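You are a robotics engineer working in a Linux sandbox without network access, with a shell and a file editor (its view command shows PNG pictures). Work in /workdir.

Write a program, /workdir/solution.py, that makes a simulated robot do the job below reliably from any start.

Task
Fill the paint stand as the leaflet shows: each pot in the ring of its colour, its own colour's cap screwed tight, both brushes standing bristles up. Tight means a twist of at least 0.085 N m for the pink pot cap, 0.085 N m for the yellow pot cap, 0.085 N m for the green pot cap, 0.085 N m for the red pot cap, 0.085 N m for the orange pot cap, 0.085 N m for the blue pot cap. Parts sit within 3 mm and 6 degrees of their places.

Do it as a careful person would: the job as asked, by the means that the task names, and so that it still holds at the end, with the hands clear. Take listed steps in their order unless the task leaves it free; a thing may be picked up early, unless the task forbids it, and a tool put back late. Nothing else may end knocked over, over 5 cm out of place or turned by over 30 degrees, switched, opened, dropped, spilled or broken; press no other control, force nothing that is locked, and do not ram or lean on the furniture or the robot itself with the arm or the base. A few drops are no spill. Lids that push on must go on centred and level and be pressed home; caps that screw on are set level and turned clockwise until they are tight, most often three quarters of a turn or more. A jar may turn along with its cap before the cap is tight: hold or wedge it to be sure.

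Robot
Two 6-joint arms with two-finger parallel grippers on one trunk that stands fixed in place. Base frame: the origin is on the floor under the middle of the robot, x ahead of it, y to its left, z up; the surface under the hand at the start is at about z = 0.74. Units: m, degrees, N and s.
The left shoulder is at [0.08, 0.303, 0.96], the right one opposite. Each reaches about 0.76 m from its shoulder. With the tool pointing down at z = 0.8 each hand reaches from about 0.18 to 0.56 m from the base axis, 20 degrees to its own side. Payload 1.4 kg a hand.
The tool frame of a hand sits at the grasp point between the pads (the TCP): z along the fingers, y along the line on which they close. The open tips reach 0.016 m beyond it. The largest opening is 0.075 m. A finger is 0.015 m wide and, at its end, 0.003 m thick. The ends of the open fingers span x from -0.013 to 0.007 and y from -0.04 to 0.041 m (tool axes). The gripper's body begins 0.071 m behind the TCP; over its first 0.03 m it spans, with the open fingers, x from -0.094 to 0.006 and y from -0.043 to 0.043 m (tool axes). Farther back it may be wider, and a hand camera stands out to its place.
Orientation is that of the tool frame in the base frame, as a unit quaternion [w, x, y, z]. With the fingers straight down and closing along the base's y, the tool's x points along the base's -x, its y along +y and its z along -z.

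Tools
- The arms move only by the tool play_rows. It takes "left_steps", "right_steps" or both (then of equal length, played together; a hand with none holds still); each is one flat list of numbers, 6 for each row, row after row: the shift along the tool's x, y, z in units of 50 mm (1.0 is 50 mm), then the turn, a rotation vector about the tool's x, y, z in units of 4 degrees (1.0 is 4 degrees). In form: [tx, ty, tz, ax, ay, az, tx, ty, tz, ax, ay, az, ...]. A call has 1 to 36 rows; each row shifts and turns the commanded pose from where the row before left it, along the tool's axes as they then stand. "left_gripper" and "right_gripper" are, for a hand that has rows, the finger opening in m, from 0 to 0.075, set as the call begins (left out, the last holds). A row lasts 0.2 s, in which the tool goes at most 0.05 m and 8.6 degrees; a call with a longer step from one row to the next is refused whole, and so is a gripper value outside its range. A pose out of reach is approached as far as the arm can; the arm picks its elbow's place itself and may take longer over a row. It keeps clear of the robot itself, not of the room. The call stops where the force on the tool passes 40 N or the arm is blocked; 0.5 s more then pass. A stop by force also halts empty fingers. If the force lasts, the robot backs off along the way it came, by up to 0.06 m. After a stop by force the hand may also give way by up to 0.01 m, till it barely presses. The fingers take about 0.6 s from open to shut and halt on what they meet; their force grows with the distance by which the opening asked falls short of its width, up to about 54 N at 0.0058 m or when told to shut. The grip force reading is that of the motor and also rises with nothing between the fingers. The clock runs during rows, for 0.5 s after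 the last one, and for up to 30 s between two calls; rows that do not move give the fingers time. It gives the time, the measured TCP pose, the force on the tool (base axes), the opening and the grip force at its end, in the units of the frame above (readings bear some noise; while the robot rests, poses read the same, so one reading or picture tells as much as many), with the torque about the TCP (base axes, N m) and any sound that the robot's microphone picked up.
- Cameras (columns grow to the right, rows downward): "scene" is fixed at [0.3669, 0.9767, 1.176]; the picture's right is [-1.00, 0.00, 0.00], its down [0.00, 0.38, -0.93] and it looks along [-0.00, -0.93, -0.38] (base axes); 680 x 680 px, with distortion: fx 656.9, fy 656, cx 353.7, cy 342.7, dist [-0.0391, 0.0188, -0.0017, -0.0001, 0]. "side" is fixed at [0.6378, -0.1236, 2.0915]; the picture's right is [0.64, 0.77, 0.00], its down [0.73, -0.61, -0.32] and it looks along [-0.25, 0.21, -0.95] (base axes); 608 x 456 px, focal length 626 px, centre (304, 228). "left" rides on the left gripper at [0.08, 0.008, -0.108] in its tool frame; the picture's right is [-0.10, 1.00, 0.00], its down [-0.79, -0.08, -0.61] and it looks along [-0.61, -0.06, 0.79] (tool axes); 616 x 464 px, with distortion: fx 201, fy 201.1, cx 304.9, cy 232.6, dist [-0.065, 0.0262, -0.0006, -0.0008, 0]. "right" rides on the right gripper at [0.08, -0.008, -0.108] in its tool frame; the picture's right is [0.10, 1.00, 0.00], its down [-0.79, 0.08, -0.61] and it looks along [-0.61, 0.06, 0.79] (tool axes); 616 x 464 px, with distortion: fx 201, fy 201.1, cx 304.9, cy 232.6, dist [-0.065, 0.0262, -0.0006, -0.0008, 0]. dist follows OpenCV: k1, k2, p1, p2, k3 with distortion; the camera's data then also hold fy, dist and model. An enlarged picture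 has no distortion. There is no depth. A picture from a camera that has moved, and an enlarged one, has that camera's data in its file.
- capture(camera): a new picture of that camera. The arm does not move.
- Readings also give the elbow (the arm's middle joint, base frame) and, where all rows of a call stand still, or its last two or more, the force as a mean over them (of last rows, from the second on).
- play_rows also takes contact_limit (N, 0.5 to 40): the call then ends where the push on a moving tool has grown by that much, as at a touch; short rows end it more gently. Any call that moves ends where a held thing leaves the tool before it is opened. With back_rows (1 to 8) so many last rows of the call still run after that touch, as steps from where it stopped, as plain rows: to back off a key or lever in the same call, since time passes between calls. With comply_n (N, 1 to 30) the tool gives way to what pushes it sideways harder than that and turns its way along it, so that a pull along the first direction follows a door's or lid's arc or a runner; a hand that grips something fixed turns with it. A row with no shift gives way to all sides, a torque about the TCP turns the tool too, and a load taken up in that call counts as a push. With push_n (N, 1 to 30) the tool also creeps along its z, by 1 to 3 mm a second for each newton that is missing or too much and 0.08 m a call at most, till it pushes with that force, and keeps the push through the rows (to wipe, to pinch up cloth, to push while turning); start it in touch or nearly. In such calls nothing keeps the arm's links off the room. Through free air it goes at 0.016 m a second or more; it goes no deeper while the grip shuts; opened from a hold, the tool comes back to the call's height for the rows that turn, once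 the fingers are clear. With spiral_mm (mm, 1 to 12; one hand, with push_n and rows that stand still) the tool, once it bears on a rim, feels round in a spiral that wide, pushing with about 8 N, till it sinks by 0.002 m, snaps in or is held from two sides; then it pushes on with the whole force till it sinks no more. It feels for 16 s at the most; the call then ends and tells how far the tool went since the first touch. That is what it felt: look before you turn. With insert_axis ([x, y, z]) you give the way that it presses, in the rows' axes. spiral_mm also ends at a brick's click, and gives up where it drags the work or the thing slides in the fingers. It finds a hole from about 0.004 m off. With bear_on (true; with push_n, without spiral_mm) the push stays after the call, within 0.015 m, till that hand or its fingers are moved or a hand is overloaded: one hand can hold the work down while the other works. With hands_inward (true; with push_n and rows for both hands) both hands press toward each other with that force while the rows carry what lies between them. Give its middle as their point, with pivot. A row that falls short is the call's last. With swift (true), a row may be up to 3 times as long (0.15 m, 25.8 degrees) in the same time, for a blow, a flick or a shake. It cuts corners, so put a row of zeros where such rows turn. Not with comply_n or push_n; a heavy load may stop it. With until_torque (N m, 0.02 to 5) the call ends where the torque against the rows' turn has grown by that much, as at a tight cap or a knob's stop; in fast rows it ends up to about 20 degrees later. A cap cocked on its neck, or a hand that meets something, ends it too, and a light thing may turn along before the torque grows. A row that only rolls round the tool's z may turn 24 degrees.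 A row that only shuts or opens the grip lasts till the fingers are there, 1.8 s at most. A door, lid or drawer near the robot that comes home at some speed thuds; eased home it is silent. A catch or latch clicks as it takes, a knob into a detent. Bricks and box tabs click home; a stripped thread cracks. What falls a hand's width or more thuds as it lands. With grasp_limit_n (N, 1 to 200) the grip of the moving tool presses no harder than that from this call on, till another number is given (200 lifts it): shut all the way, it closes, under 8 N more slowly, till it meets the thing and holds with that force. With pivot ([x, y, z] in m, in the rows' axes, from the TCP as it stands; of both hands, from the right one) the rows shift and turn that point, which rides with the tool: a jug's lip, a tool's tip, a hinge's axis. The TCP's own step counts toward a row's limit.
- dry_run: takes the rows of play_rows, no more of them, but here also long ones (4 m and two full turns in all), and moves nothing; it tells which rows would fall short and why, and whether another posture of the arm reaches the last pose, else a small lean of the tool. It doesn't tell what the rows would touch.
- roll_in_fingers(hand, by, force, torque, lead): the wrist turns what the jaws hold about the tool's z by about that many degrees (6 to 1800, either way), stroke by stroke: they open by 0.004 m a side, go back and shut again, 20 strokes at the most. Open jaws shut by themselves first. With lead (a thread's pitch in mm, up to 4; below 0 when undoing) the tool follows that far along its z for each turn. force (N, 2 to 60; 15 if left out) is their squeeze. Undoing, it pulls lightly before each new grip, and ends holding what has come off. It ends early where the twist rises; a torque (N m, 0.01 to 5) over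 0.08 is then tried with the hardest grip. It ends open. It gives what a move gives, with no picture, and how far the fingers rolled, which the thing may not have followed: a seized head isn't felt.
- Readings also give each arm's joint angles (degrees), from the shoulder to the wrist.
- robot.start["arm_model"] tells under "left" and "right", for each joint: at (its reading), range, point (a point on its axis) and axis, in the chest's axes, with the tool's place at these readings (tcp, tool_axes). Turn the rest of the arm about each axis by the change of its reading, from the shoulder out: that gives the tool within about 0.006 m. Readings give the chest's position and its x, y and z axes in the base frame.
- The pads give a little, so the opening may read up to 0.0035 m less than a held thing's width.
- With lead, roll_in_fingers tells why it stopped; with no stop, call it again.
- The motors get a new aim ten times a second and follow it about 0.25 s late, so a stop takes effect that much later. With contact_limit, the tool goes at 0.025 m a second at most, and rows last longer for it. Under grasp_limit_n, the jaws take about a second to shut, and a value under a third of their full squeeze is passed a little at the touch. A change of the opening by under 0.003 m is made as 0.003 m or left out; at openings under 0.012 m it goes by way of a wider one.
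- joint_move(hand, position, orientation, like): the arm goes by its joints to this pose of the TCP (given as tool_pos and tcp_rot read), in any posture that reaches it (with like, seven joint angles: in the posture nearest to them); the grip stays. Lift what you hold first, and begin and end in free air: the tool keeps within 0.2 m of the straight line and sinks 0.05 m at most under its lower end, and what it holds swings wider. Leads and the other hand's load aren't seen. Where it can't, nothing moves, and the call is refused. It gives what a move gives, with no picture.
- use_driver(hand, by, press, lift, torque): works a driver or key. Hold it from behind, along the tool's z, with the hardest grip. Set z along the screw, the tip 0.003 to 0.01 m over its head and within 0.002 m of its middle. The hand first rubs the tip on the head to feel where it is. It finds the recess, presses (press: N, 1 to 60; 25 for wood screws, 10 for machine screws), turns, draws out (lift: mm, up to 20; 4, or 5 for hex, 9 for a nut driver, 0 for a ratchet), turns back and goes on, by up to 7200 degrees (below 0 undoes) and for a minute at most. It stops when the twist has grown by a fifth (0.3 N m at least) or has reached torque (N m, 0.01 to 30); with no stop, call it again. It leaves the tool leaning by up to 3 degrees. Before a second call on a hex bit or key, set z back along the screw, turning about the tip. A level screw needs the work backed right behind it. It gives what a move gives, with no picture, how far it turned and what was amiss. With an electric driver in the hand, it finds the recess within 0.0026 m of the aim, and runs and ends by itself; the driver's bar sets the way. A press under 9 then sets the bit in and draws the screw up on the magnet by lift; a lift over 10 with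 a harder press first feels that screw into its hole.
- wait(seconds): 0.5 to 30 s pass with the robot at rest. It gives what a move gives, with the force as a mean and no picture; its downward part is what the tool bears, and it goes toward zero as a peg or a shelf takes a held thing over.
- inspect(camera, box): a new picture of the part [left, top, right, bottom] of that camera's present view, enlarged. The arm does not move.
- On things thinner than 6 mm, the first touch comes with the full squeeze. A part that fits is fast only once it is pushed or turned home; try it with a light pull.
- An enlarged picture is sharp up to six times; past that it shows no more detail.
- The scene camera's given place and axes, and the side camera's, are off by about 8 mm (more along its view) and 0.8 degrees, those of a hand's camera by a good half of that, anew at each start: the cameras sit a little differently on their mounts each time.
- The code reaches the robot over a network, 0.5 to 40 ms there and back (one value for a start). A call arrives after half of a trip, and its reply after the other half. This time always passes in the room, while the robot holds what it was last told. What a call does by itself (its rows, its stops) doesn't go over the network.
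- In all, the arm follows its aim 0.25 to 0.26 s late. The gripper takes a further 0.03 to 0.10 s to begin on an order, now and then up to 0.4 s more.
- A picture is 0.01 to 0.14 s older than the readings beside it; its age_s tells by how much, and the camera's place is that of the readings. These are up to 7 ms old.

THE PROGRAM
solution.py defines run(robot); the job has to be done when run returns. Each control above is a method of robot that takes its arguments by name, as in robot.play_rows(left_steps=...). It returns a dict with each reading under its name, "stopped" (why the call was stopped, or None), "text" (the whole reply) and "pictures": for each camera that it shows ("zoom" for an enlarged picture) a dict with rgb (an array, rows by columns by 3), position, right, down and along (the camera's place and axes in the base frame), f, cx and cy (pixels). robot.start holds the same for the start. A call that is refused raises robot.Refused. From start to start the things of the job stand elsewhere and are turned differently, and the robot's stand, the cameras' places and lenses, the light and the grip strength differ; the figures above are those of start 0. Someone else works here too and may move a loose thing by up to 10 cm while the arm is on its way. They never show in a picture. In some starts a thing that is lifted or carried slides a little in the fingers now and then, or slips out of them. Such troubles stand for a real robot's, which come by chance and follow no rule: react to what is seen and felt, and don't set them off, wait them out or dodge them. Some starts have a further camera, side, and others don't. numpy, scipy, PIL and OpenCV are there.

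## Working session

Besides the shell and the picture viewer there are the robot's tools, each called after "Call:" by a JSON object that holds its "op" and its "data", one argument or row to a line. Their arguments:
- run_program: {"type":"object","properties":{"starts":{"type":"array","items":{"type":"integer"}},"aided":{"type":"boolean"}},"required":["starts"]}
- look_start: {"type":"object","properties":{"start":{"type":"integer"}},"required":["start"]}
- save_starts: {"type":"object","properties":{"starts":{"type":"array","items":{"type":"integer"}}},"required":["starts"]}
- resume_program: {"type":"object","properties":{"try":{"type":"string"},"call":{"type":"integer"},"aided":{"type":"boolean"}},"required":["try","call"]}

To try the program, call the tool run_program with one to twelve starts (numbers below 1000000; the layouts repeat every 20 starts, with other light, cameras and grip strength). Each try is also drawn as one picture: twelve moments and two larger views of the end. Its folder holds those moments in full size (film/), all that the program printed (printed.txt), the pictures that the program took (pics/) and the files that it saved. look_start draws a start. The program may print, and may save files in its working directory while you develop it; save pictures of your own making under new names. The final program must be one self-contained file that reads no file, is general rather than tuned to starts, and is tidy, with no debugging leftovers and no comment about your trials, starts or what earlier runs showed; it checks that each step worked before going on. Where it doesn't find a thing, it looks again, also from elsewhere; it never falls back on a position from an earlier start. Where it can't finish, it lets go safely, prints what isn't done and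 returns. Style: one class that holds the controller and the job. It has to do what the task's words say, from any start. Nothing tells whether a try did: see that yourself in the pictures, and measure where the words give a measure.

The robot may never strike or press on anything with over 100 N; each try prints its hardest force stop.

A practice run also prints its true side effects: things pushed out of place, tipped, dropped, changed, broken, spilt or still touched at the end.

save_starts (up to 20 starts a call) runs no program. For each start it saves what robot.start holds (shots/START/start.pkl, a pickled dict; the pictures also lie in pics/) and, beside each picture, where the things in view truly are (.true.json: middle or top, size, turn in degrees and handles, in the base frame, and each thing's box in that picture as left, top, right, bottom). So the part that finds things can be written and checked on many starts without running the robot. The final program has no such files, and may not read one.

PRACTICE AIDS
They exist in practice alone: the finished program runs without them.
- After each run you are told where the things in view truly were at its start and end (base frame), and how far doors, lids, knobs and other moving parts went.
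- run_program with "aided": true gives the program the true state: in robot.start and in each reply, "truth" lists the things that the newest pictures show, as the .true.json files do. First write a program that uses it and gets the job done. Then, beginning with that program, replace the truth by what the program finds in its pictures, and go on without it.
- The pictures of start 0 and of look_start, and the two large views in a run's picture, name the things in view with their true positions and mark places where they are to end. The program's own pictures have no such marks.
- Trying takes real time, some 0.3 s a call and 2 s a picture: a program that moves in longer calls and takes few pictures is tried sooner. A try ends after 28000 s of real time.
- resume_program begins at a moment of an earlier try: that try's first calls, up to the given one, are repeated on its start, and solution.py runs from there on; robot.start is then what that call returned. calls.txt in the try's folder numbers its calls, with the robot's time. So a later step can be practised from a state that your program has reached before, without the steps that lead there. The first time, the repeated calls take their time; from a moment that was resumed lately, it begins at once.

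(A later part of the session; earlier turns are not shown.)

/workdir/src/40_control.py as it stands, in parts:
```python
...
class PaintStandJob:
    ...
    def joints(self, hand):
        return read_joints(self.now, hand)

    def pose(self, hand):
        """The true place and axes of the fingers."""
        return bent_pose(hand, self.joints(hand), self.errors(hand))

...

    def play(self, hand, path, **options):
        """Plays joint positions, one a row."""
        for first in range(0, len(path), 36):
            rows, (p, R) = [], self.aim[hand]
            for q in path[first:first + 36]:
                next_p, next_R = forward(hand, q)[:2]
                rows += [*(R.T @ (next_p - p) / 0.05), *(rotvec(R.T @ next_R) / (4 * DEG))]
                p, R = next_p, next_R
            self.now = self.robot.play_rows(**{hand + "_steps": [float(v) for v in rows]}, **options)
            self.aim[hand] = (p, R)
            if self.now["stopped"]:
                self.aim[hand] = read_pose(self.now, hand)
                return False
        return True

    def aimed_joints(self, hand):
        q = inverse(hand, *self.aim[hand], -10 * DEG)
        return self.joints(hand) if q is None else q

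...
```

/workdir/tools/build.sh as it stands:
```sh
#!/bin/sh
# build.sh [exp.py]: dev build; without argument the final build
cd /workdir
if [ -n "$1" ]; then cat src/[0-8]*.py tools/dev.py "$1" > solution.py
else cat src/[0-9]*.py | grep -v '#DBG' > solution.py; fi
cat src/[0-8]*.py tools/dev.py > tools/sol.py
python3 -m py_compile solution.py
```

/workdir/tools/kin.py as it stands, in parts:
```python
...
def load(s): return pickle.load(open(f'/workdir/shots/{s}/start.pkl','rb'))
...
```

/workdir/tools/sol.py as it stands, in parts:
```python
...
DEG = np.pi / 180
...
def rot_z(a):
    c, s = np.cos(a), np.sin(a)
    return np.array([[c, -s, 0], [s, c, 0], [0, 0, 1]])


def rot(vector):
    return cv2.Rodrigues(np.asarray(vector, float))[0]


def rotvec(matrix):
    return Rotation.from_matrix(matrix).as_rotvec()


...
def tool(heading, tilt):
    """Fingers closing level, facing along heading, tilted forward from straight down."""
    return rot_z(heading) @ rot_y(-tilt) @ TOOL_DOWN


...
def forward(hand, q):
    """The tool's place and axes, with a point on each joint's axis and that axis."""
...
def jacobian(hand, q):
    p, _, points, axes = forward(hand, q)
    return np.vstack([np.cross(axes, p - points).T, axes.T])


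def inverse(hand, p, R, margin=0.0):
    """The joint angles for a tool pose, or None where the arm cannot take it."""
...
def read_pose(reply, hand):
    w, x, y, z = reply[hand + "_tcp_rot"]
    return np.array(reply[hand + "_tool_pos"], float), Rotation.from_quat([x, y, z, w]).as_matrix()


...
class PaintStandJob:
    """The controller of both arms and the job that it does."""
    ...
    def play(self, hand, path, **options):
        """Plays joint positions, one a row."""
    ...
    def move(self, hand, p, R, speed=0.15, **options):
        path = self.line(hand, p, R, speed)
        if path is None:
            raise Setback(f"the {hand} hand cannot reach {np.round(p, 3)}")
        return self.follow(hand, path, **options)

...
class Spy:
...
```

Call:
{"op": "run_program", "data": {
  "starts": [0]
}}

```text
start 0: the program crashed; ended at 103 s after 92 calls; force stops 0; side effects: none; picture: runs/007_start0/film.png
truly, at the start (base frame, m): paint stand middle [0.387, 0.136, 0.757], turned 97.0 degrees; pink paint pot middle [0.472, 0.471, 0.763], turned -38.0 degrees; yellow paint pot middle [0.312, 0.465, 0.763], turned -138.0 degrees; green paint pot middle [0.373, 0.372, 0.763], turned 10.0 degrees; red paint pot middle [0.476, 0.381, 0.763], turned -13.0 degrees; orange paint pot middle [0.316, 0.375, 0.763], turned -113.0 degrees; blue paint pot middle [0.413, 0.476, 0.763], turned -74.0 degrees; chubby brush middle [0.356, -0.199, 0.762], turned -92.0 degrees; chubby brush middle [0.355, -0.245, 0.762], turned -92.0 degrees; pink pot cap middle [0.294, -0.148, 0.751], turned -132.0 degrees; yellow pot cap middle [0.446, -0.153, 0.751], turned -52.0 degrees; green pot cap middle [0.356, -0.096, 0.751], turned -112.0 degrees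; red pot cap middle [0.28, -0.094, 0.751], turned -152.0 degrees; orange pot cap middle [0.37, -0.15, 0.751], turned -92.0 degrees; blue pot cap middle [0.432, -0.098, 0.751], turned -72.0 degrees; cap tray middle [0.361, -0.164, 0.75], turned -92.0 degrees
truly, at the end (base frame, m): paint stand middle [0.387, 0.136, 0.757], turned 97.0 degrees; pink paint pot middle [0.472, 0.471, 0.763], turned -38.0 degrees; yellow paint pot middle [0.312, 0.465, 0.763], turned -138.0 degrees; green paint pot middle [0.373, 0.372, 0.763], turned 10.0 degrees; red paint pot middle [0.476, 0.381, 0.763], turned -13.0 degrees; orange paint pot middle [0.316, 0.375, 0.763], turned -113.0 degrees; blue paint pot middle [0.413, 0.476, 0.763], turned -74.0 degrees; chubby brush middle [0.356, -0.199, 0.762], turned -92.0 degrees; chubby brush middle [0.355, -0.245, 0.762], turned -92.0 degrees; pink pot cap middle [0.294, -0.148, 0.751], turned -132.0 degrees; yellow pot cap middle [0.446, -0.153, 0.751], turned -52.0 degrees; green pot cap middle [0.356, -0.096, 0.751], turned -112.0 degrees; red pot cap middle [0.28, -0.094, 0.751], turned -152.0 degrees; orange pot cap middle [0.37, -0.15, 0.751], turned -92.0 degrees; blue pot cap middle [0.432, -0.098, 0.751], turned -72.0 degrees; cap tray middle [0.361, -0.164, 0.75], turned -92.0 degrees
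every row is in reach
Traceback (most recent call last):
  File "solution.py", line 609, in run
    out[name].append(go([t - s * amp] * 3 + [t - s * amp * (1 - (i + 1) / n) for i in range(n)] + [t]))
                     ~~^^^^^^^^^^^^^^^^^^^^^^^^^^^^^^^^^^^^^^^^^^^^^^^^^^^^^^^^^^^^^^^^^^^^^^^^^^^^^^^
  File "solution.py", line 599, in go
    j.play(h, path); r = j.now; q = j.joints(h)
    ~~~~~~^^^^^^^^^
  File "solution.py", line 433, in play
    self.now = self.robot.play_rows(**{hand + "_steps": [float(v) for v in rows]}, **options)
               ~~~~~~~~~~~~~~~~~~~~^^^^^^^^^^^^^^^^^^^^^^^^^^^^^^^^^^^^^^^^^^^^^^^^^^^^^^^^^^
  File "solution.py", line 566, in f
    r = getattr(s.r, k)(**a)
Refused: row 1 steps farther than a row can; nothing moved
```

```bash
cd /workdir; sed -i 's/go(\[t - s \* amp\] \* 3/go([t - s * amp \/ 2] + [t - s * amp] * 3/' exp/e3.py; tools/build.sh exp/e3.py; cat > /tmp/p.py <<'EOF'
import pickle,numpy as np,sys
np.set_printoptions(precision=2,suppress=True,linewidth=200)
o=pickle.load(open(sys.argv[1],'rb'))
s=np.array([1,-1,1,-1,1,1])
for k,v in o.items():
    v=np.array(v); print(k)
    if k=='stair':
        for r in v: print('%.2f'%r[0], r[6:12]*s, r[12:18]*s)
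    else:
        for r in v: print('%.2f'%r[0], (r[:6]-r[6:12])*s)
EOF
```

```text
(no output)
```

Call:
{"op": "run_program", "data": {
  "starts": [0],
  "aided": true
}}

```text
start 0: the program ran to its end; ended at 250 s after 123 calls; force stops 0; side effects: none; picture: runs/008_start0/film.png
truly, at the start (base frame, m): paint stand middle [0.387, 0.136, 0.757], turned 97.0 degrees; pink paint pot middle [0.472, 0.471, 0.763], turned -38.0 degrees; yellow paint pot middle [0.312, 0.465, 0.763], turned -138.0 degrees; green paint pot middle [0.373, 0.372, 0.763], turned 10.0 degrees; red paint pot middle [0.476, 0.381, 0.763], turned -13.0 degrees; orange paint pot middle [0.316, 0.375, 0.763], turned -113.0 degrees; blue paint pot middle [0.413, 0.476, 0.763], turned -74.0 degrees; chubby brush middle [0.356, -0.199, 0.762], turned -92.0 degrees; chubby brush middle [0.355, -0.245, 0.762], turned -92.0 degrees; pink pot cap middle [0.294, -0.148, 0.751], turned -132.0 degrees; yellow pot cap middle [0.446, -0.153, 0.751], turned -52.0 degrees; green pot cap middle [0.356, -0.096, 0.751], turned -112.0 degrees; red pot cap middle [0.28, -0.094, 0.751], turned -152.0 degrees; orange pot cap middle [0.37, -0.15, 0.751], turned -92.0 degrees; blue pot cap middle [0.432, -0.098, 0.751], turned -72.0 degrees; cap tray middle [0.361, -0.164, 0.75], turned -92.0 degrees
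truly, at the end (base frame, m): paint stand middle [0.387, 0.136, 0.757], turned 97.0 degrees; pink paint pot middle [0.472, 0.471, 0.763], turned -38.0 degrees; yellow paint pot middle [0.312, 0.465, 0.763], turned -138.0 degrees; green paint pot middle [0.373, 0.372, 0.763], turned 10.0 degrees; red paint pot middle [0.476, 0.381, 0.763], turned -13.0 degrees; orange paint pot middle [0.316, 0.375, 0.763], turned -113.0 degrees; blue paint pot middle [0.413, 0.476, 0.763], turned -74.0 degrees; chubby brush middle [0.356, -0.199, 0.762], turned -92.0 degrees; chubby brush middle [0.355, -0.245, 0.762], turned -92.0 degrees; pink pot cap middle [0.294, -0.148, 0.751], turned -132.0 degrees; yellow pot cap middle [0.446, -0.153, 0.751], turned -52.0 degrees; green pot cap middle [0.356, -0.096, 0.751], turned -112.0 degrees; red pot cap middle [0.28, -0.094, 0.751], turned -152.0 degrees; orange pot cap middle [0.37, -0.15, 0.751], turned -92.0 degrees; blue pot cap middle [0.432, -0.098, 0.751], turned -72.0 degrees; cap tray middle [0.361, -0.164, 0.75], turned -92.0 degrees
every row is in reach
```

```bash
cd /workdir; python3 /tmp/p.py runs/008_start0/out.pkl
```

```text
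stair
0.00 [ 0.03  0.71  0.54 -0.18 -0.06 -0.09] [ 0.55 -0.3   0.83 -0.69  0.19 -0.03]
0.07 [ 0.07  0.7   0.51 -0.15 -0.06 -0.07] [ 0.25 -0.32  1.22 -1.09  0.06 -0.02]
0.14 [ 0.18  0.68  0.52 -0.15 -0.08 -0.06] [-0.08 -0.86  1.89 -1.51 -0.02  0.  ]
0.21 [ 0.24  0.68  0.14 -0.26 -0.09  0.01] [ 0.08 -0.73  1.71 -1.37  0.01 -0.04]
0.28 [ 0.24  0.68  0.14 -0.06 -0.07  0.04] [ 0.19  0.19 -0.21  0.1   0.05 -0.03]
0.35 [ 0.24  0.66  0.15 -0.05 -0.07  0.04] [-0.2  -0.53  1.29 -1.06 -0.05 -0.04]
0.42 [ 0.24  0.66  0.15 -0.05 -0.07  0.04] [-0.13 -0.4   1.24 -1.07 -0.07  0.01]
0.49 [0.36 0.68 0.15 0.03 0.05 0.42] [-0.1  -0.19  0.3  -0.2  -0.02 -0.03]
0.56 [0.35 0.72 0.35 0.41 0.34 0.33] [ 0.05  0.81 -1.39  0.98 -0.   -0.  ]
0.63 [0.41 0.7  0.35 0.42 0.3  0.32] [-0.28  0.5  -0.3   0.03 -0.12 -0.02]
0.70 [0.42 0.7  0.35 0.41 0.31 0.32] [ 0.09  0.49 -0.51  0.24 -0.    0.01]
0.77 [0.57 0.69 0.36 0.41 0.33 0.7 ] [-0.18 -0.71  1.22 -0.87 -0.08 -0.02]
0.84 [0.65 0.69 0.36 0.62 0.63 0.7 ] [-0.5   0.12 -0.24  0.14 -0.17  0.03]
0.91 [0.71 0.68 0.35 0.63 0.61 0.64] [-0.27  0.4  -0.89  0.68 -0.11  0.05]
0.98 [0.71 0.7  0.4  0.67 0.63 0.64] [-0.11  0.69 -0.76  0.37 -0.06  0.01]
1.05 [0.9  0.68 0.54 0.75 0.91 1.  ] [-0.46 -0.91  1.44 -0.98 -0.15  0.05]
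1.12 [0.92 0.69 0.53 0.75 0.91 1.  ] [-0.03  0.07  0.02 -0.07 -0.01  0.01]
1.19 [0.89 0.71 0.52 0.83 1.32 1.04] [-0.2   0.88 -2.23  1.81 -0.09 -0.02]
1.26 [0.95 0.68 0.5  0.78 1.33 1.02] [ 0.13 -0.64  0.23  0.1   0.02  0.03]
1.33 [1.23 0.75 0.76 0.91 1.13 1.03] [-0.41  0.73 -1.49  1.13 -0.12  0.03]
1.40 [1.28 0.78 1.25 1.33 1.31 1.11] [-0.25  1.31 -2.14  1.46 -0.07  0.05]
1.47 [1.27 0.78 1.26 1.32 1.31 1.11] [-0.25  0.95 -1.7   1.22 -0.08 -0.02]
1.54 [1.33 0.74 1.23 1.3  1.33 1.12] [-0.15 -1.29  1.5  -0.82 -0.05 -0.02]
1.61 [1.52 0.75 1.25 1.34 1.34 1.1 ] [-0.23 -0.9   0.93 -0.47 -0.11 -0.04]
1.68 [1.51 0.76 1.24 1.35 1.33 1.1 ] [-0.49 -0.66  0.29  0.04 -0.15 -0.02]
1.75 [1.62 0.8  1.25 1.32 1.53 1.42] [-0.06 -1.12  1.36 -0.79 -0.03 -0.01]
1.82 [1.62 0.8  1.24 1.33 1.53 1.42] [-0.34 -0.96  1.09 -0.58 -0.15  0.05]
1.89 [1.74 0.86 1.33 1.76 1.53 1.43] [-0.16  0.74 -2.15  1.79 -0.07 -0.01]
1.96 [1.81 0.87 1.4  1.78 1.52 1.41] [ 0.15 -0.3  -0.58  0.74  0.01  0.  ]
2.00 [1.79 0.88 1.41 1.77 1.83 1.82] [-0.26 -0.3  -0.27  0.44 -0.1   0.  ]
1.90 [1.74 0.89 1.4  1.78 1.8  1.73] [-0.26  0.24 -1.27  1.17 -0.12  0.04]
1.80 [1.72 0.88 1.41 1.78 1.8  1.74] [ 0.22  0.2  -1.09  1.    0.01 -0.02]
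1.70 [1.61 0.9  1.64 1.83 1.63 1.71] [ 0.22  0.9  -2.75  2.29  0.04 -0.04]
1.60 [1.58 0.92 1.71 1.86 1.63 1.72] [ 0.38  0.74 -2.03  1.64  0.1   0.07]
1.50 [1.56 0.97 1.87 1.93 1.53 1.51] [-0.33  0.86 -2.03  1.57 -0.14  0.08]
1.40 [1.64 0.87 1.84 1.64 1.23 1.43] [ 0.6  -1.67  2.43 -1.56  0.19  0.  ]
1.30 [1.55 0.95 1.85 1.64 1.34 1.41] [-0.28 -0.28 -0.63  0.79 -0.09  0.11]
1.20 [1.45 0.91 1.83 1.63 1.34 1.44] [ 0.29  0.32 -0.82  0.62  0.09 -0.01]
1.10 [1.44 0.93 1.85 1.61 0.91 1.13] [-0.04 -1.26  1.3  -0.64  0.01  0.04]
1.00 [1.37 0.92 1.85 1.62 0.94 1.1 ] [-0.3  -0.8   0.87 -0.48 -0.11  0.03]
0.90 [1.29 0.9  1.83 1.64 0.9  1.13] [ 0.63 -0.23  0.12  0.    0.22 -0.04]
0.80 [1.22 0.89 1.14 0.93 0.82 0.8 ] [ 0.36 -0.46  0.7  -0.45  0.14  0.  ]
0.70 [1.04 0.88 1.15 0.93 0.81 0.82] [ 0.29 -1.3   1.62 -0.95  0.05 -0.01]
0.60 [0.87 0.87 1.13 0.95 0.82 0.83] [ 0.62 -0.87  1.77 -1.33  0.24 -0.04]
0.50 [0.82 0.88 1.14 0.94 0.84 0.73] [ 0.51 -0.26  0.63 -0.53  0.17 -0.01]
0.40 [0.83 0.8  0.93 0.74 0.43 0.33] [ 0.01 -1.74  3.61 -2.74  0.04  0.02]
0.30 [0.6  0.82 0.83 0.73 0.41 0.44] [-0.    0.23  0.6  -0.75  0.03 -0.02]
0.20 [0.53 0.57 0.33 0.24 0.43 0.41] [ 0.41 -1.9   3.6  -2.66  0.15  0.03]
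0.10 [0.35 0.49 0.12 0.14 0.42 0.4 ] [ 0.55 -0.15  0.95 -0.89  0.19 -0.06]
0.00 [ 0.29  0.3  -0.17 -0.16  0.22  0.  ] [ 0.47 -1.03  1.94 -1.44  0.18 -0.01]
-0.10 [ 0.2   0.26 -0.19 -0.13  0.22  0.03] [ 0.08 -1.05  1.99 -1.48  0.05  0.02]
-0.20 [ 0.04  0.28 -0.22 -0.2   0.21  0.04] [ 0.41 -0.53  1.38 -1.13  0.13 -0.  ]
-0.30 [ 0.01  0.08 -0.47 -0.34 -0.07 -0.36] [ 0.43 -0.83  1.86 -1.46  0.15 -0.02]
-0.40 [-0.09  0.07 -0.5  -0.32 -0.01 -0.3 ] [ 0.36 -1.21  2.72 -2.13  0.09 -0.01]
-0.50 [-0.22  0.07 -0.46 -0.45 -0.08 -0.37] [-0.07 -0.14  1.12 -1.1   0.02  0.05]
-0.60 [-0.29 -0.18 -0.6  -0.43 -0.3  -0.65] [ 0.44  0.05 -0.34  0.31  0.18 -0.02]
-0.70 [-0.45 -0.21 -0.57 -0.45 -0.27 -0.68] [ 0.1  -0.79  2.32 -1.97  0.04 -0.01]
-0.80 [-0.54 -0.27 -0.65 -0.55 -0.31 -0.68] [-0.09 -1.55  3.26 -2.51  0.    0.09]
-0.90 [-0.58 -0.21 -0.63 -0.7  -0.59 -0.97] [ 0.38 -0.18  0.67 -0.59  0.14 -0.03]
-1.00 [-0.79 -0.32 -0.67 -0.66 -0.5  -0.99] [ 0.47 -0.09  0.86 -0.86  0.21 -0.02]
-0.80 [-0.59 -0.32 -0.77 -0.65 -0.78 -0.99] [ 0.25  0.47 -0.39  0.13  0.1  -0.  ]
-0.60 [-0.62 -0.39 -0.89 -0.86 -0.39 -0.8 ] [ 0.14 -1.23  2.42 -1.84  0.03 -0.06]
-0.40 [-0.45 -0.34 -0.77 -0.54 -0.46 -0.78] [ 0.3   1.02 -1.29  0.78  0.11 -0.01]
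-0.20 [-0.33 -0.36 -0.64 -0.37 -0.36 -0.49] [-0.08 -0.41  0.35 -0.14 -0.05 -0.  ]
0.00 [-0.09 -0.33 -0.66 -0.37 -0.39 -0.49] [-0.13  0.04  0.34 -0.38 -0.07  0.05]
fast
0.00 [0.27 1.06 0.45 0.25 0.15 0.37]
0.05 [0.22 0.88 0.58 0.44 0.13 0.44]
0.10 [0.27 0.97 0.91 0.74 0.17 0.28]
0.15 [0.33 0.97 0.84 0.77 0.22 0.33]
0.20 [0.2  1.01 0.36 0.16 0.17 0.58]
0.25 [0.23 1.08 0.64 0.59 0.22 0.35]
0.30 [0.21 1.   0.65 0.47 0.17 0.39]
0.00 [0.09 0.9  0.85 0.48 0.5  0.48]
mid
0.00 [0.09 0.91 0.99 0.75 0.48 0.39]
0.05 [0.12 0.77 0.09 0.03 0.11 0.33]
0.10 [0.02 0.83 0.39 0.43 0.46 0.48]
0.15 [0.2  0.84 0.4  0.23 0.31 0.32]
0.20 [ 0.19  0.71 -0.04  0.06  0.06  0.49]
0.25 [0.13 0.84 0.67 0.57 0.34 0.26]
0.30 [ 0.14  0.73 -0.    0.12 -0.01  0.39]
0.00 [0.18 0.41 0.58 0.44 0.08 0.38]
slow
0.00 [ 0.18  0.52 -0.66 -0.21  0.07  0.4 ]
0.05 [0.19 0.65 0.11 0.23 0.12 0.34]
0.10 [ 0.12  0.58 -0.23 -0.03  0.06  0.4 ]
0.15 [ 0.16  0.62  0.12  0.14 -0.06  0.42]
0.20 [ 0.16  0.36 -0.58 -0.26 -0.21  0.26]
0.25 [ 0.11  0.44 -0.48 -0.08 -0.1   0.52]
0.30 [ 0.12  0.38 -0.7  -0.37 -0.03  0.39]
0.00 [ 0.15 -0.12 -1.13 -0.72 -0.14  0.41]
long
0.00 [ 0.19  0.47 -0.29  0.04 -0.3   0.09]
0.05 [ 0.15  0.28 -0.37 -0.01 -0.38  0.21]
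0.10 [ 0.07  0.34 -0.68 -0.02 -0.33  0.2 ]
0.15 [ 0.23  0.05 -0.96 -0.4  -0.37  0.14]
0.20 [ 0.1   0.16 -0.75 -0.19  0.05  0.19]
0.25 [ 0.17  0.26 -0.6  -0.08 -0.17  0.32]
0.30 [-0.03  0.26 -0.35  0.06  0.09  0.26]
0.00 [-0.05  0.4  -0.43  0.06  0.08  0.49]
dith1
0.00 [-0.24 -0.8  -1.5  -0.65 -0.41  0.08]
0.05 [-0.04 -0.55 -1.39 -0.67 -0.46  0.02]
0.10 [-0.11 -0.88 -1.48 -0.79 -0.49  0.06]
0.15 [ 0.01 -0.43 -1.29 -0.68 -0.66 -0.06]
0.20 [-0.04 -0.49 -1.14 -0.84 -0.61 -0.13]
0.25 [-0.01 -0.45 -1.18 -0.68 -0.58 -0.07]
0.30 [-0.07 -0.41 -0.61 -0.44 -0.65 -0.12]
0.00 [-0.02 -0.62 -1.22 -0.84 -0.52 -0.03]
dith2
0.00 [-0.03 -0.43 -1.41 -0.96 -0.62 -0.12]
0.05 [ 0.02 -0.47 -1.17 -0.69 -0.67  0.05]
0.10 [-0.13 -0.51 -1.13 -0.73 -0.63  0.16]
0.15 [-0.01 -0.72 -0.74 -0.43 -0.67 -0.07]
0.20 [ 0.02 -0.74 -1.14 -0.49 -0.71 -0.03]
0.25 [ 0.03 -0.39 -0.8  -0.39 -0.57  0.02]
0.30 [ 0.1  -0.19 -0.47 -0.39 -0.62 -0.22]
0.00 [-0.04 -0.79 -1.81 -0.96 -0.61 -0.12]
dith3
0.00 [ 0.05 -0.43 -1.41 -0.94 -0.53 -0.18]
0.05 [-0.02 -0.32 -0.76 -0.42 -0.59 -0.26]
0.10 [-0.06 -0.24 -1.02 -0.54 -0.61 -0.12]
0.15 [-0.04 -0.5  -1.17 -0.61 -0.56 -0.1 ]
0.20 [-0.02 -0.48 -1.38 -0.79 -0.52 -0.14]
0.25 [ 0.03 -0.61 -1.06 -0.33 -0.68 -0.08]
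0.30 [ 0.09 -0.71 -1.01 -0.35 -0.73 -0.24]
0.00 [ 0.05 -0.53 -1.3  -0.76 -0.63 -0.14]
```

```bash
cd /workdir; cat > exp/e3.py <<'EOF'
def run(robot):
    j = PaintStandJob(Spy(robot)); h = 'right'
    q0 = inverse(h, np.array([.45, -.1, .9]), tool(30 * DEG, 25 * DEG))
    j.move(h, *forward(h, q0)[:2]); p0, R0 = forward(h, q0)[:2]
    def rep(tag):
        p, R = read_pose(j.now, h); print(tag, np.round(R0.T @ (p - p0) * 1e3, 1), np.round(rotvec(R0.T @ R) / DEG, 2), j.now['time'])
    def raw(rows, **k):
        j.now = j.robot.play_rows(right_steps=[float(v) for r in rows for v in r], **k)
    rep('start')
    for k in range(3): raw([[0, .004, 0, 0, 0, 0]] * 36); rep('y+7.2')
    raw([[0, -.432, 0, 0, 0, 0]]); rep('back')
    for k in range(3):
        for i in range(10): raw([[0, .0004, 0, 0, 0, 0]] * 36)
        rep('y+7.2')
    raw([[0, -.432, 0, 0, 0, 0]]); rep('back')
    for k in range(3):
        for i in range(6): raw([[0, -.4, 0, 0, 0, 0]] + [[0, .05, 0, 0, 0, 0]] * 8)
        rep('loops y')
    for k in range(3):
        for i in range(6): raw([[0, 0, -.4, 0, 0, 0]] + [[0, 0, .05, 0, 0, 0]] * 8)
        rep('loops z')
    for k in range(3):
        for i in range(6): raw([[-.4, 0, 0, 0, 0, 0]] + [[.05, 0, 0, 0, 0, 0]] * 8)
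        rep('loops x')
    for k in range(3):
        for i in range(6): raw([[0, 0, 0, 0, -1.6, 0]] + [[0, 0, 0, 0, .2, 0]] * 8)
        rep('loops ay')
    s = np.array([1, -1, 1, -1, 1, 1]) * DEG
    j.aim[h] = (p0, R0)
    for k in range(4):
        for i in range(6): j.play(h, [q0 - s * 2] + [q0 - s * 2 * (1 - (i + 1) / 8) for i in range(8)])
        rep('loops q')
    for k in range(4):
        for i in range(6): j.play(h, [q0 - s * 2 * (i + 1) / 8 for i in range(8)] + [q0 - s * 2 * (1 - (i + 1) / 8) for i in range(8)])
        rep('loops q slow')
    for k in range(4):
        for i in range(6): j.play(h, [q0 - s * 2, q0])
        rep('loops q fast')
EOF
tools/build.sh exp/e3.py
```

```text
(no output)
```

Call:
{"op": "run_program", "data": {
  "starts": [0],
  "aided": true
}}

```text
start 0: the program ran to its end; ended at 597 s after 180 calls; force stops 0; side effects: none; picture: runs/009_start0/film.png
truly, at the start (base frame, m): paint stand middle [0.387, 0.136, 0.757], turned 97.0 degrees; pink paint pot middle [0.472, 0.471, 0.763], turned -38.0 degrees; yellow paint pot middle [0.312, 0.465, 0.763], turned -138.0 degrees; green paint pot middle [0.373, 0.372, 0.763], turned 10.0 degrees; red paint pot middle [0.476, 0.381, 0.763], turned -13.0 degrees; orange paint pot middle [0.316, 0.375, 0.763], turned -113.0 degrees; blue paint pot middle [0.413, 0.476, 0.763], turned -74.0 degrees; chubby brush middle [0.356, -0.199, 0.762], turned -92.0 degrees; chubby brush middle [0.355, -0.245, 0.762], turned -92.0 degrees; pink pot cap middle [0.294, -0.148, 0.751], turned -132.0 degrees; yellow pot cap middle [0.446, -0.153, 0.751], turned -52.0 degrees; green pot cap middle [0.356, -0.096, 0.751], turned -112.0 degrees; red pot cap middle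 [0.28, -0.094, 0.751], turned -152.0 degrees; orange pot cap middle [0.37, -0.15, 0.751], turned -92.0 degrees; blue pot cap middle [0.432, -0.098, 0.751], turned -72.0 degrees; cap tray middle [0.361, -0.164, 0.75], turned -92.0 degrees
truly, at the end (base frame, m): paint stand middle [0.387, 0.136, 0.757], turned 97.0 degrees; pink paint pot middle [0.472, 0.471, 0.763], turned -38.0 degrees; yellow paint pot middle [0.312, 0.465, 0.763], turned -138.0 degrees; green paint pot middle [0.373, 0.372, 0.763], turned 10.0 degrees; red paint pot middle [0.476, 0.381, 0.763], turned -13.0 degrees; orange paint pot middle [0.316, 0.375, 0.763], turned -113.0 degrees; blue paint pot middle [0.413, 0.476, 0.763], turned -74.0 degrees; chubby brush middle [0.356, -0.199, 0.762], turned -92.0 degrees; chubby brush middle [0.355, -0.245, 0.762], turned -92.0 degrees; pink pot cap middle [0.294, -0.148, 0.751], turned -132.0 degrees; yellow pot cap middle [0.446, -0.153, 0.751], turned -52.0 degrees; green pot cap middle [0.356, -0.096, 0.751], turned -112.0 degrees; red pot cap middle [0.28, -0.094, 0.751], turned -152.0 degrees; orange pot cap middle [0.37, -0.15, 0.751], turned -92.0 degrees; blue pot cap middle [0.432, -0.098, 0.751], turned -72.0 degrees; cap tray middle [0.361, -0.164, 0.75], turned -92.0 degrees
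start [ 0.9  0.8 -0.3] [ 0.1   0.04 -0.06] 2.2
y+7.2 [1.5 4.3 0.9] [-0.06  0.12 -0.14] 9.9
y+7.2 [ 1.9 12.2  1.4] [-0.33  0.18 -0.19] 17.7
y+7.2 [ 2.2 19.8  2.2] [-0.33  0.18 -0.19] 25.4
back [3.2 1.9 2.6] [-0.09  0.36  0.01] 26.1
y+7.2 [2.1 0.2 3.3] [-0.06  0.35  0.12] 103.6
y+7.2 [2.4 0.  4.2] [-0.06  0.35  0.12] 181.0
y+7.2 [ 2.7 -0.1  4.6] [-0.09  0.36  0.01] 258.5
back [  3.8 -21.1   3.9] [ 0.02  0.39 -0.01] 259.2
loops y [  2.9 -24.2   3.6] [-0.39  0.4  -0.18] 273.3
loops y [  3.4 -23.4   3.9] [-0.44  0.64 -0.14] 287.3
loops y [  2.2 -23.5   3.4] [-0.39  0.4  -0.18] 301.4
loops z [  3.2 -23.    0.4] [-0.33  0.28 -0.08] 315.5
loops z [  3.5 -22.9   0.6] [-0.36  0.39 -0.07] 329.5
loops z [  2.9 -22.4   0.1] [-0.36  0.29 -0.18] 343.6
loops x [  5.7 -22.5   8.5] [-0.34  1.35  0.1 ] 357.7
loops x [  6.  -21.1   8.4] [-0.5   1.34 -0.09] 371.7
loops x [  6.6 -22.2   9. ] [-0.34  1.38  0.13] 385.8
loops ay [  2.9 -22.2   2.7] [-0.22 -0.05  0.01] 399.9
loops ay [  3.  -21.7   3.3] [-0.44  0.25 -0.05] 414.0
loops ay [  3.1 -22.4   2.4] [-0.28  0.17  0.03] 428.1
loops q [  6.1 -26.    7.1] [0.44 1.44 0.44] 442.1
loops q [  5.  -28.5   7.3] [0.42 1.45 0.33] 456.2
loops q [  5.2 -30.    6.5] [0.63 1.25 0.51] 470.3
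loops q [  5.3 -31.9   6.3] [0.69 1.13 0.61] 484.3
loops q slow [  5.9 -32.    5.3] [0.58 1.36 0.41] 506.8
loops q slow [  4.6 -31.6   5.3] [0.79 1.62 0.59] 529.3
loops q slow [  4.6 -31.3   3.8] [0.68 1.24 0.73] 551.7
loops q slow [  3.8 -32.7   4.1] [0.79 1.52 0.48] 574.2
loops q fast [  3.  -32.4   3.9] [0.71 1.38 0.49] 579.9
loops q fast [  2.5 -32.6   5. ] [0.85 1.41 0.58] 585.5
loops q fast [  3.3 -31.2   6.2] [0.74 1.38 0.6 ] 591.2
loops q fast [  2.1 -30.3   5.3] [0.99 1.23 0.43] 596.9
```

```bash
cd /workdir; python3 - <<'EOF'
import re
s=open('src/40_control.py').read()
old=s[s.index('    def play(self'):s.index('    def aimed_joints')]
new='''    def play(self, hand, path, **options):
        """Plays joint positions, one a row, and keeps track of the commanded pose."""
        for first in range(0, len(path), 36):
            rows, (p, R) = [], self.aim[hand]
            for q in path[first:first + 36]:
                next_p, next_R = forward(hand, q)[:2]
                row = np.round(np.r_[R.T @ (next_p - p) / 0.05, rotvec(R.T @ next_R) / (4 * DEG)], 3)
                p, R = p + R @ row[:3] * 0.05, R @ rot(row[3:] * 4 * DEG)
                rows += row.tolist()
            self.now = self.robot.play_rows(**{hand + "_steps": rows}, **options)
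            self.aim[hand] = (p, R)
            if self.now["stopped"]:
                self.aim[hand] = read_pose(self.now, hand)
                return False
        return True

'''
open('src/40_control.py','w').write(s.replace(old,new))
EOF
cat > exp/e3.py <<'EOF'
def run(robot):
    j = PaintStandJob(Spy(robot)); h = 'right'
    q0 = inverse(h, np.array([.5, -.05, .9]), tool(30 * DEG, 25 * DEG))
    j.move(h, *forward(h, q0)[:2]); out = {}
    def go(path):
        j.play(h, path); r = j.now; q = j.joints(h)
        return np.r_[(path[-1] - q0) / DEG, (q - q0) / DEG, r.get(h + '_mean force', r[h + '_contact_force']), r[h + '_torque'], r['time']]
    for i in range(4):
        s = np.eye(6)[i] * DEG
        out['stair%d' % i] = [go([q0 + s * a]) for a in np.r_[np.arange(0, 1.5, .15), np.arange(1.5, -1.5, -.15), np.arange(-1.5, 0.01, .15)]]
    s = np.array([1, -1, 1, -1, 1, 1]) * DEG
    for name, n, amp in (('fast', 1, 1.5), ('mid', 3, 1.5), ('slow', 8, 1.5), ('long', 6, 4)):
        out[name] = []
        for a in (0, .05, .1, .15, .2, .25, .3, 0):
            t = q0 + s * a
            out[name].append(go([t - s * amp / 2] + [t - s * amp] * 3 + [t - s * amp * (1 - (i + 1) / n) for i in range(n)] + [t]))
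    for name, amps, hold in (('dith1', np.arange(1.2, 0, -.1), 1), ('dith2', np.arange(1.0, 0, -.1), 2), ('dith3', np.arange(1.6, 0, -.05), 1)):
        out[name] = []
        for a in (0, .05, .1, .15, .2, .25, .3, 0):
            t = q0 + s * a
            out[name].append(go([t + s * A * (-1) ** i for i, A in enumerate(amps) for _ in range(hold)] + [t]))
    pickle.dump(out, open('out.pkl', 'wb'))
EOF
tools/build.sh exp/e3.py
cat > /tmp/p.py <<'EOF'
import pickle,numpy as np,sys,cv2
np.set_printoptions(precision=2,suppress=True,linewidth=200)
o=pickle.load(open(sys.argv[1],'rb'))
im=np.full((420,1200,3),255,'u1'); cols=[(0,0,0),(0,0,255),(0,160,0),(255,0,0),(200,0,200),(0,160,200)]
for k,v in o.items():
    v=np.array(v)
    if k[:5]=='stair':
        i=int(k[5]); x=i*300+10+np.arange(len(v))*6.8
        cv2.polylines(im,[np.c_[x,210-v[:,i]*110].astype('i4')],False,(180,180,180),1)
        for a in range(6): cv2.polylines(im,[np.c_[x,210-v[:,6+a]*110].astype('i4')],False,cols[a],2 if a==i else 1)
    else:
        d=v[:,:6]-v[:,6:12]; print(k,d.mean(0),d.std(0), np.corrcoef(d[:,2],d[:,3])[0,1].round(2))
cv2.imwrite('/workdir/v/a.png',im)
EOF
```

```text
(no output)
```

Call:
{"op": "run_program", "data": {
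  "starts": [0],
  "aided": true
}}

```text
start 0: the program ran to its end; ended at 324 s after 221 calls; force stops 0; side effects: none; picture: runs/010_start0/film.png
truly, at the start (base frame, m): paint stand middle [0.387, 0.136, 0.757], turned 97.0 degrees; pink paint pot middle [0.472, 0.471, 0.763], turned -38.0 degrees; yellow paint pot middle [0.312, 0.465, 0.763], turned -138.0 degrees; green paint pot middle [0.373, 0.372, 0.763], turned 10.0 degrees; red paint pot middle [0.476, 0.381, 0.763], turned -13.0 degrees; orange paint pot middle [0.316, 0.375, 0.763], turned -113.0 degrees; blue paint pot middle [0.413, 0.476, 0.763], turned -74.0 degrees; chubby brush middle [0.356, -0.199, 0.762], turned -92.0 degrees; chubby brush middle [0.355, -0.245, 0.762], turned -92.0 degrees; pink pot cap middle [0.294, -0.148, 0.751], turned -132.0 degrees; yellow pot cap middle [0.446, -0.153, 0.751], turned -52.0 degrees; green pot cap middle [0.356, -0.096, 0.751], turned -112.0 degrees; red pot cap middle [0.28, -0.094, 0.751], turned -152.0 degrees; orange pot cap middle [0.37, -0.15, 0.751], turned -92.0 degrees; blue pot cap middle [0.432, -0.098, 0.751], turned -72.0 degrees; cap tray middle [0.361, -0.164, 0.75], turned -92.0 degrees
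truly, at the end (base frame, m): paint stand middle [0.387, 0.136, 0.757], turned 97.0 degrees; pink paint pot middle [0.472, 0.471, 0.763], turned -38.0 degrees; yellow paint pot middle [0.312, 0.465, 0.763], turned -138.0 degrees; green paint pot middle [0.373, 0.372, 0.763], turned 10.0 degrees; red paint pot middle [0.476, 0.381, 0.763], turned -13.0 degrees; orange paint pot middle [0.316, 0.375, 0.763], turned -113.0 degrees; blue paint pot middle [0.413, 0.476, 0.763], turned -74.0 degrees; chubby brush middle [0.356, -0.199, 0.762], turned -92.0 degrees; chubby brush middle [0.355, -0.245, 0.762], turned -92.0 degrees; pink pot cap middle [0.294, -0.148, 0.751], turned -132.0 degrees; yellow pot cap middle [0.446, -0.153, 0.751], turned -52.0 degrees; green pot cap middle [0.356, -0.096, 0.751], turned -112.0 degrees; red pot cap middle [0.28, -0.094, 0.751], turned -152.0 degrees; orange pot cap middle [0.37, -0.15, 0.751], turned -92.0 degrees; blue pot cap middle [0.432, -0.098, 0.751], turned -72.0 degrees; cap tray middle [0.361, -0.164, 0.75], turned -92.0 degrees
```

```bash
cd /workdir; python3 /tmp/p.py runs/010_start0/out.pkl
```

```text
fast [ 0.28 -0.66 -0.13  0.05  0.3   0.24] [0.07 0.21 0.21 0.2  0.09 0.1 ] -0.9
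mid [ 0.09 -0.66  0.01 -0.12  0.38  0.26] [0.06 0.08 0.19 0.16 0.18 0.12] -0.92
slow [-0.18 -0.33 -0.56  0.13  0.53  0.57] [0.13 0.24 0.33 0.18 0.11 0.13] -0.95
long [-0.27  0.04 -1.08  0.25  0.49  0.53] [0.06 0.2  0.36 0.23 0.09 0.09] -0.91
dith1 [-0.45  0.71 -1.22  0.31  0.26  0.22] [0.06 0.1  0.32 0.25 0.13 0.06] -0.91
dith2 [-0.54  1.02 -1.55  0.49  0.22  0.27] [0.04 0.13 0.21 0.2  0.11 0.06] -0.79
dith3 [-0.45  1.05 -1.75  0.49  0.14  0.35] [0.02 0.09 0.13 0.12 0.09 0.06] -0.7
```

View /workdir/v/a.png

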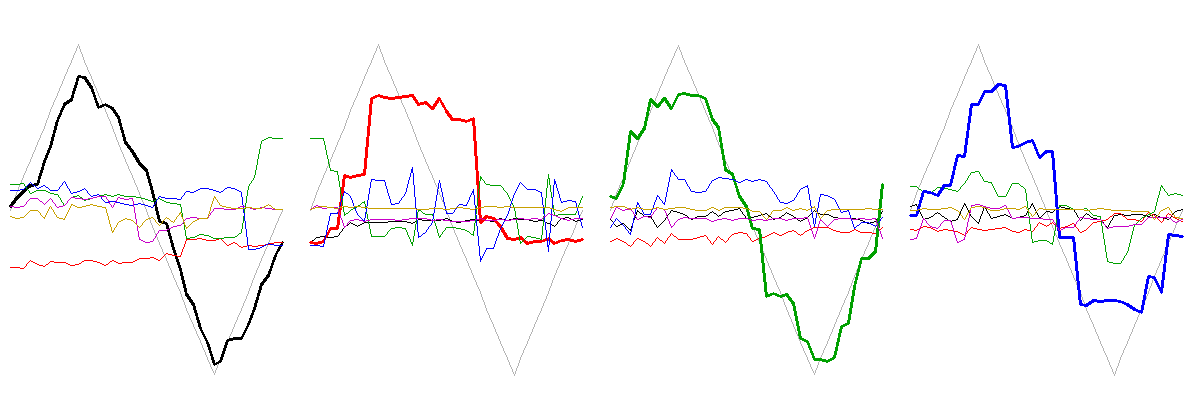

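```bash
cd /workdir; cat > /tmp/p2.py <<'EOF'
import sys; sys.path.insert(0,'/workdir/tools')
from sol import *
np.set_printoptions(precision=2,suppress=True,linewidth=200)
o=pickle.load(open(sys.argv[1],'rb')); h='right'
q0 = inverse(h, np.array([.5, -.05, .9]), tool(30 * DEG, 25 * DEG)); print(q0/DEG)
for k in ('stair1',):
    for r in o[k]:
        pc,Rc=forward(h,q0+r[:6]*DEG)[:2]; pa,Ra=forward(h,q0+r[6:12]*DEG)[:2]
        B=rot_z(q0[0])
        print('%5.2f'%r[1], r[6:11], np.round(B.T@(pa-pc)*1e3,1), np.round(B.T@r[12:15],1), B.T@r[15:18], jacobian(h,q0).T@r[12:18])
EOF
python3 /tmp/p2.py runs/010_start0/out.pkl
```

```text
[29.58 41.   67.97 46.04  0.18  0.38]
 0.00 [-0.29 -0.29  0.65 -0.32  0.  ] [-1.3 -2.6 -0.7] [-0.9 -0.5 -0.4] [-0.01  0.    0.02] [-0.22  0.27  0.37  0.23 -0.08  0.04]
 0.15 [-0.25 -0.3   0.65 -0.32  0.04] [-1.1 -2.1  0.7] [ 1.1 -0.9  0.2] [0.01 0.03 0.01] [-0.43 -0.14 -0.33 -0.25 -0.13  0.04]
 0.30 [-0.24 -0.28  0.65 -0.33  0.01] [-1.  -2.1  1.8] [-0.2  0.   0.9] [ 0.03  0.04 -0.02] [-0.01 -0.39 -0.19  0.04  0.02 -0.03]
 0.45 [-0.25 -0.17  0.36 -0.03  0.02] [-0.8 -2.1  3.3] [-6.5 -1.4 -0.4] [-0.04 -0.06 -0.07] [-0.76  0.53  1.76  1.51 -0.29  0.01]
 0.60 [-0.24 -0.16  0.35 -0.03  0.02] [-0.6 -2.1  4.6] [-3.   0.3  0.6] [-0.01  0.05 -0.01] [ 0.16 -0.06  0.65  0.73  0.05 -0.02]
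 0.75 [-0.16  0.32 -0.05  0.17 -0.15] [ 0.  -1.8  3.8] [-7.4 -0.4 -1.5] [ 0.01 -0.06  0.06] [-0.15  1.11  2.32  1.77 -0.03  0.07]
 0.90 [-0.11  0.3  -0.01  0.12 -0.09] [ 0.2 -1.3  5. ] [-3.1 -1.7  0.2] [0.01 0.   0.05] [-0.8   0.09  0.75  0.73 -0.24  0.11]
 1.05 [-0.15  0.31  0.03 -0.04 -0.08] [ 0.9 -1.6  6.1] [-0.4 -0.1  1.5] [0.02 0.06 0.04] [-0.02 -0.65 -0.31  0.06  0.02  0.03]
 1.20 [-0.11  0.32  0.07 -0.1  -0.1 ] [ 1.1 -1.3  7.2] [-1.5 -0.8  1. ] [-0.01  0.04  0.06] [-0.33 -0.36  0.11  0.33 -0.11  0.09]
 1.35 [-0.11  1.02 -0.24  0.27 -0.09] [ 0.4 -1.3  3.8] [ 2.7 -0.6  0.9] [-0.    0.06  0.01] [-0.29 -0.54 -0.91 -0.63 -0.09  0.04]
 1.50 [-0.11  1.04 -0.24  0.26 -0.09] [ 0.6 -1.3  4.9] [ 0.2 -0.2  0.9] [-0.01  0.02 -0.02] [-0.14 -0.43 -0.32 -0.09 -0.06 -0.  ]
 1.35 [-0.11  1.03 -0.24  0.27 -0.09] [ 0.4 -1.3  3.8] [-2.1 -0.4 -0.4] [ 0.02 -0.04  0.  ] [-0.22  0.28  0.63  0.48 -0.05  0.01]
 1.20 [-0.1   1.01 -0.17  0.05 -0.09] [ 0.8 -1.2  2.5] [ 7.6 -0.6  1.8] [0.04 0.09 0.  ] [-0.32 -1.24 -2.44 -1.81 -0.07  0.01]
 1.05 [-0.11  1.02 -0.15  0.06 -0.09] [ 0.5 -1.2  1. ] [-2.3 -0.3 -0.9] [-0.01 -0.08  0.01] [-0.16  0.5   0.79  0.51 -0.06  0.03]
 0.90 [-0.1   1.03 -0.16  0.15 -0.08] [-0.  -1.1 -0.4] [-1.5 -0.6 -1.3] [ 0.02 -0.04  0.  ] [-0.32  0.69  0.76  0.4  -0.08  0.02]
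 0.75 [-0.12  1.04 -0.32  0.39 -0.08] [-0.5 -1.3 -1.1] [-5.6 -0.6 -0.8] [ 0.01 -0.07  0.01] [-0.29  0.65  1.64  1.31 -0.09  0.03]
 0.60 [-0.09  0.96  0.01 -0.25 -0.07] [ 0.6 -1.  -2.8] [4.5 0.1 0.8] [-0.02  0.01  0.02] [ 0.06 -0.65 -1.41 -1.11  0.    0.02]
 0.45 [-0.09  0.98 -0.04 -0.21 -0.08] [ 0.4 -1.1 -4.1] [ 3.4 -0.4 -0.5] [-0.02  0.    0.04] [-0.19  0.04 -0.73 -0.78 -0.08  0.07]
 0.30 [-0.1   0.92 -0.04 -0.11 -0.1 ] [-0.1 -1.1 -5. ] [ 1.5 -0.8 -2.7] [ 0.02 -0.09  0.02] [-0.4   1.13  0.37 -0.27 -0.12  0.05]
 0.15 [-0.1   1.01 -0.25  0.27 -0.08] [-0.9 -1.1 -6.2] [-1.7  0.4 -1.7] [-0.02 -0.08  0.02] [0.22 0.85 0.9  0.43 0.06 0.01]
 0.00 [-0.07  0.89 -0.16 -0.03 -0.1 ] [-0.2 -0.9 -6.7] [ 4.9 -0.3 -0.5] [-0.04 -0.01 -0.02] [-0.15 -0.06 -1.13 -1.14 -0.09  0.01]
-0.15 [-0.11  0.83 -0.16 -0.03 -0.1 ] [-0.2 -1.2 -7.4] [ 4.2 -0.2  0. ] [ 0.   -0.01  0.01] [-0.1  -0.27 -1.11 -1.02 -0.03  0.02]
-0.30 [-0.11  0.82 -0.17  0.05 -0.11] [-0.6 -1.3 -8.6] [2.4 0.2 0. ] [-0.03 -0.03  0.03] [ 0.15 -0.18 -0.66 -0.6   0.02  0.03]
-0.45 [-0.1   0.81 -0.19  0.04 -0.1 ] [-0.7 -1.2 -9.7] [ 2.2 -0.7 -0.9] [ 0.02 -0.    0.01] [-0.34  0.3  -0.3  -0.48 -0.09  0.03]
-0.60 [-0.08  0.83 -0.23  0.19 -0.09] [ -1.3  -1.  -11.1] [ 0.2  0.6 -1.7] [-0.02 -0.05 -0.01] [ 0.28  0.77  0.43  0.01  0.08 -0.03]
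-0.75 [-0.09 -0.11  0.31 -0.46 -0.08] [-0.1 -1.1 -6.6] [6.4 0.1 0.1] [-0.    0.06  0.03] [ 0.06 -0.37 -1.62 -1.45  0.02  0.03]
-0.90 [-0.1  -0.06  0.24 -0.35 -0.1 ] [-0.4 -1.2 -8. ] [-0.3  0.1 -1.6] [-0.03 -0.03  0.04] [0.11 0.76 0.54 0.13 0.02 0.04]
-1.05 [-0.1  -0.08  0.22 -0.35 -0.1 ] [-0.5 -1.2 -9.1] [ 1.3  0.3 -2.3] [-0.04 -0.06  0.  ] [ 0.15  0.98  0.32 -0.22  0.01  0.01]
-1.20 [-0.08 -0.15  0.22 -0.17 -0.09] [ -1.3  -1.  -10. ] [ 0.2  0.4 -2.1] [-0.02 -0.08  0.01] [ 0.23  0.93  0.51 -0.01  0.06 -0.  ]
-1.35 [-0.1  -0.26  0.15 -0.05 -0.1 ] [ -1.5  -1.1 -10. ] [ 1.3 -1.  -2.5] [ 0.02 -0.03  0.04] [-0.45  1.11  0.41 -0.18 -0.13  0.07]
-1.50 [-0.07 -0.27  0.03  0.15 -0.09] [ -1.8  -0.9 -10.7] [ 0.5 -0.7 -1.7] [-0.    0.01  0.05] [-0.28  0.81  0.4  -0.01 -0.09  0.08]
-1.35 [-0.09 -0.25 -0.3   0.25 -0.08] [-0.7 -1.  -8. ] [-2.3 -1.  -2. ] [ 0.02 -0.05  0.02] [-0.48  1.06  1.17  0.62 -0.14  0.05]
-1.20 [-0.09 -0.3  -0.24  0.18 -0.08] [-0.5 -1.  -6.5] [ 3.2  0.5 -0.7] [-0.03  0.01  0.01] [ 0.24  0.16 -0.61 -0.71  0.06  0.  ]
-1.05 [-0.1  -0.29 -0.25  0.19 -0.08] [-0.4 -1.1 -5.3] [4.  0.8 0.2] [0.   0.   0.02] [ 0.43 -0.34 -1.11 -0.96  0.14 -0.02]
-0.90 [-0.1  -0.29 -0.26  0.16 -0.09] [-0.  -1.1 -3.9] [ 3.9 -0.2  0.1] [0.01 0.05 0.02] [-0.06 -0.23 -1.   -0.88 -0.01  0.02]
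-0.75 [-0.12 -0.26  0.32 -0.37 -0.03] [-0.4 -1.2 -5.5] [-2.1 -0.8 -1.2] [-0.03 -0.04  0.  ] [-0.4   0.67  0.87  0.52 -0.16  0.05]
-0.60 [-0.15 -0.31 -0.05  0.28 -0.05] [-1.2 -1.5 -2.5] [3.8 0.2 0.1] [-0.01  0.08 -0.01] [ 0.07 -0.2  -0.93 -0.82  0.01 -0.01]
-0.45 [-0.08 -0.28 -0.04  0.07 -0.07] [-0.3 -0.9 -1.3] [ 2.6 -0.5  1.3] [0.01 0.06 0.01] [-0.22 -0.73 -1.02 -0.64 -0.06  0.02]
-0.30 [-0.07 -0.27 -0.04  0.09 -0.09] [-0.2 -0.9 -0.1] [-1.6 -0.  -0.5] [ 0.01 -0.02  0.01] [0.01 0.32 0.56 0.39 0.01 0.  ]
-0.15 [-0.11 -0.28 -0.04  0.07 -0.08] [ 0.  -1.2  1.2] [1.7 0.1 0.4] [-0.04  0.05  0.04] [ 0.09 -0.25 -0.51 -0.37 -0.01  0.05]
 0.00 [-0.09 -0.27  0.12 -0.16 -0.08] [ 0.4 -1.   1.8] [1.5 0.2 1.2] [-0.02  0.04  0.01] [ 0.11 -0.64 -0.72 -0.39  0.01  0.01]
```

```bash
cd /workdir; cat > exp/e3.py <<'EOF'
def run(robot):
    j = PaintStandJob(Spy(robot)); h = 'right'
    q0 = inverse(h, np.array([.5, -.05, .9]), tool(30 * DEG, 25 * DEG))
    j.move(h, *forward(h, q0)[:2]); p0, R0 = forward(h, q0)[:2]; B = rot_z(q0[0])
    def raw(rows, **k):
        j.now = j.robot.play_rows(right_steps=[float(v) for r in rows for v in r], **k)
    def rep(tag):
        out = []
        for sg in (1, -1):
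            v = sg * np.array([.2, .2, .2, 0, 0, 0]); raw([v, v, -v, -v])
            p, R = read_pose(j.now, h); out.append(np.r_[B.T @ (p - p0) * 1e3, B.T @ rotvec(R @ R0.T) / DEG])
        print('%-14s' % tag, np.round(np.mean(out, 0), 1), j.now['time'])
    rep('start'); rep('start'); rep('start')
    y = lambda a: [0, a, 0, 0, 0, 0]
    for k in range(2): raw([y(.144), y(.144), y(-.288)] * 12)
    rep('.144')
    for k in range(6): raw([y(.0144), y(.0144), y(-.0288)] * 12)
    rep('.0144')
    for k in range(6): raw([y(.1444), y(.1444), y(-.2888)] * 12)
    rep('.1444')
    for k in range(2): raw([[0, .4, 0, 0, 0, 2], [0, 0, 0, 0, 0, -2], y(-.4)] * 6)
    rep('shift+turn')
    for k in range(2): raw([[0, 0, 0, 1.4, 1.4, 0], [0, 0, 0, -1.4, -1.4, 0]] * 6)
    rep('rotvec')
    for k in range(40): raw([y(.2 * (-1) ** k)])
    rep('40 calls y')
    for k in range(40): raw([[.2 * (-1) ** k, 0, 0, 0, 0, 0]])
    rep('40 calls x')
    for k in range(40): raw([[0, 0, .2 * (-1) ** k, 0, 0, 0]])
    rep('40 calls z')
    for k in range(40): raw([[0, 0, 0, 0, 0, 0]])
    rep('40 calls 0')
    for k in range(20): raw([[0, 0, .2, 0, 0, 0], [0, 0, -.2, 0, 0, 0]])
    rep('20 calls z+-')
    for k in range(20): raw([[.2, 0, 0, 0, 0, 0], [-.2, 0, 0, 0, 0, 0]])
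    rep('20 calls x+-')
EOF
tools/build.sh exp/e3.py
```

```text
(no output)
```

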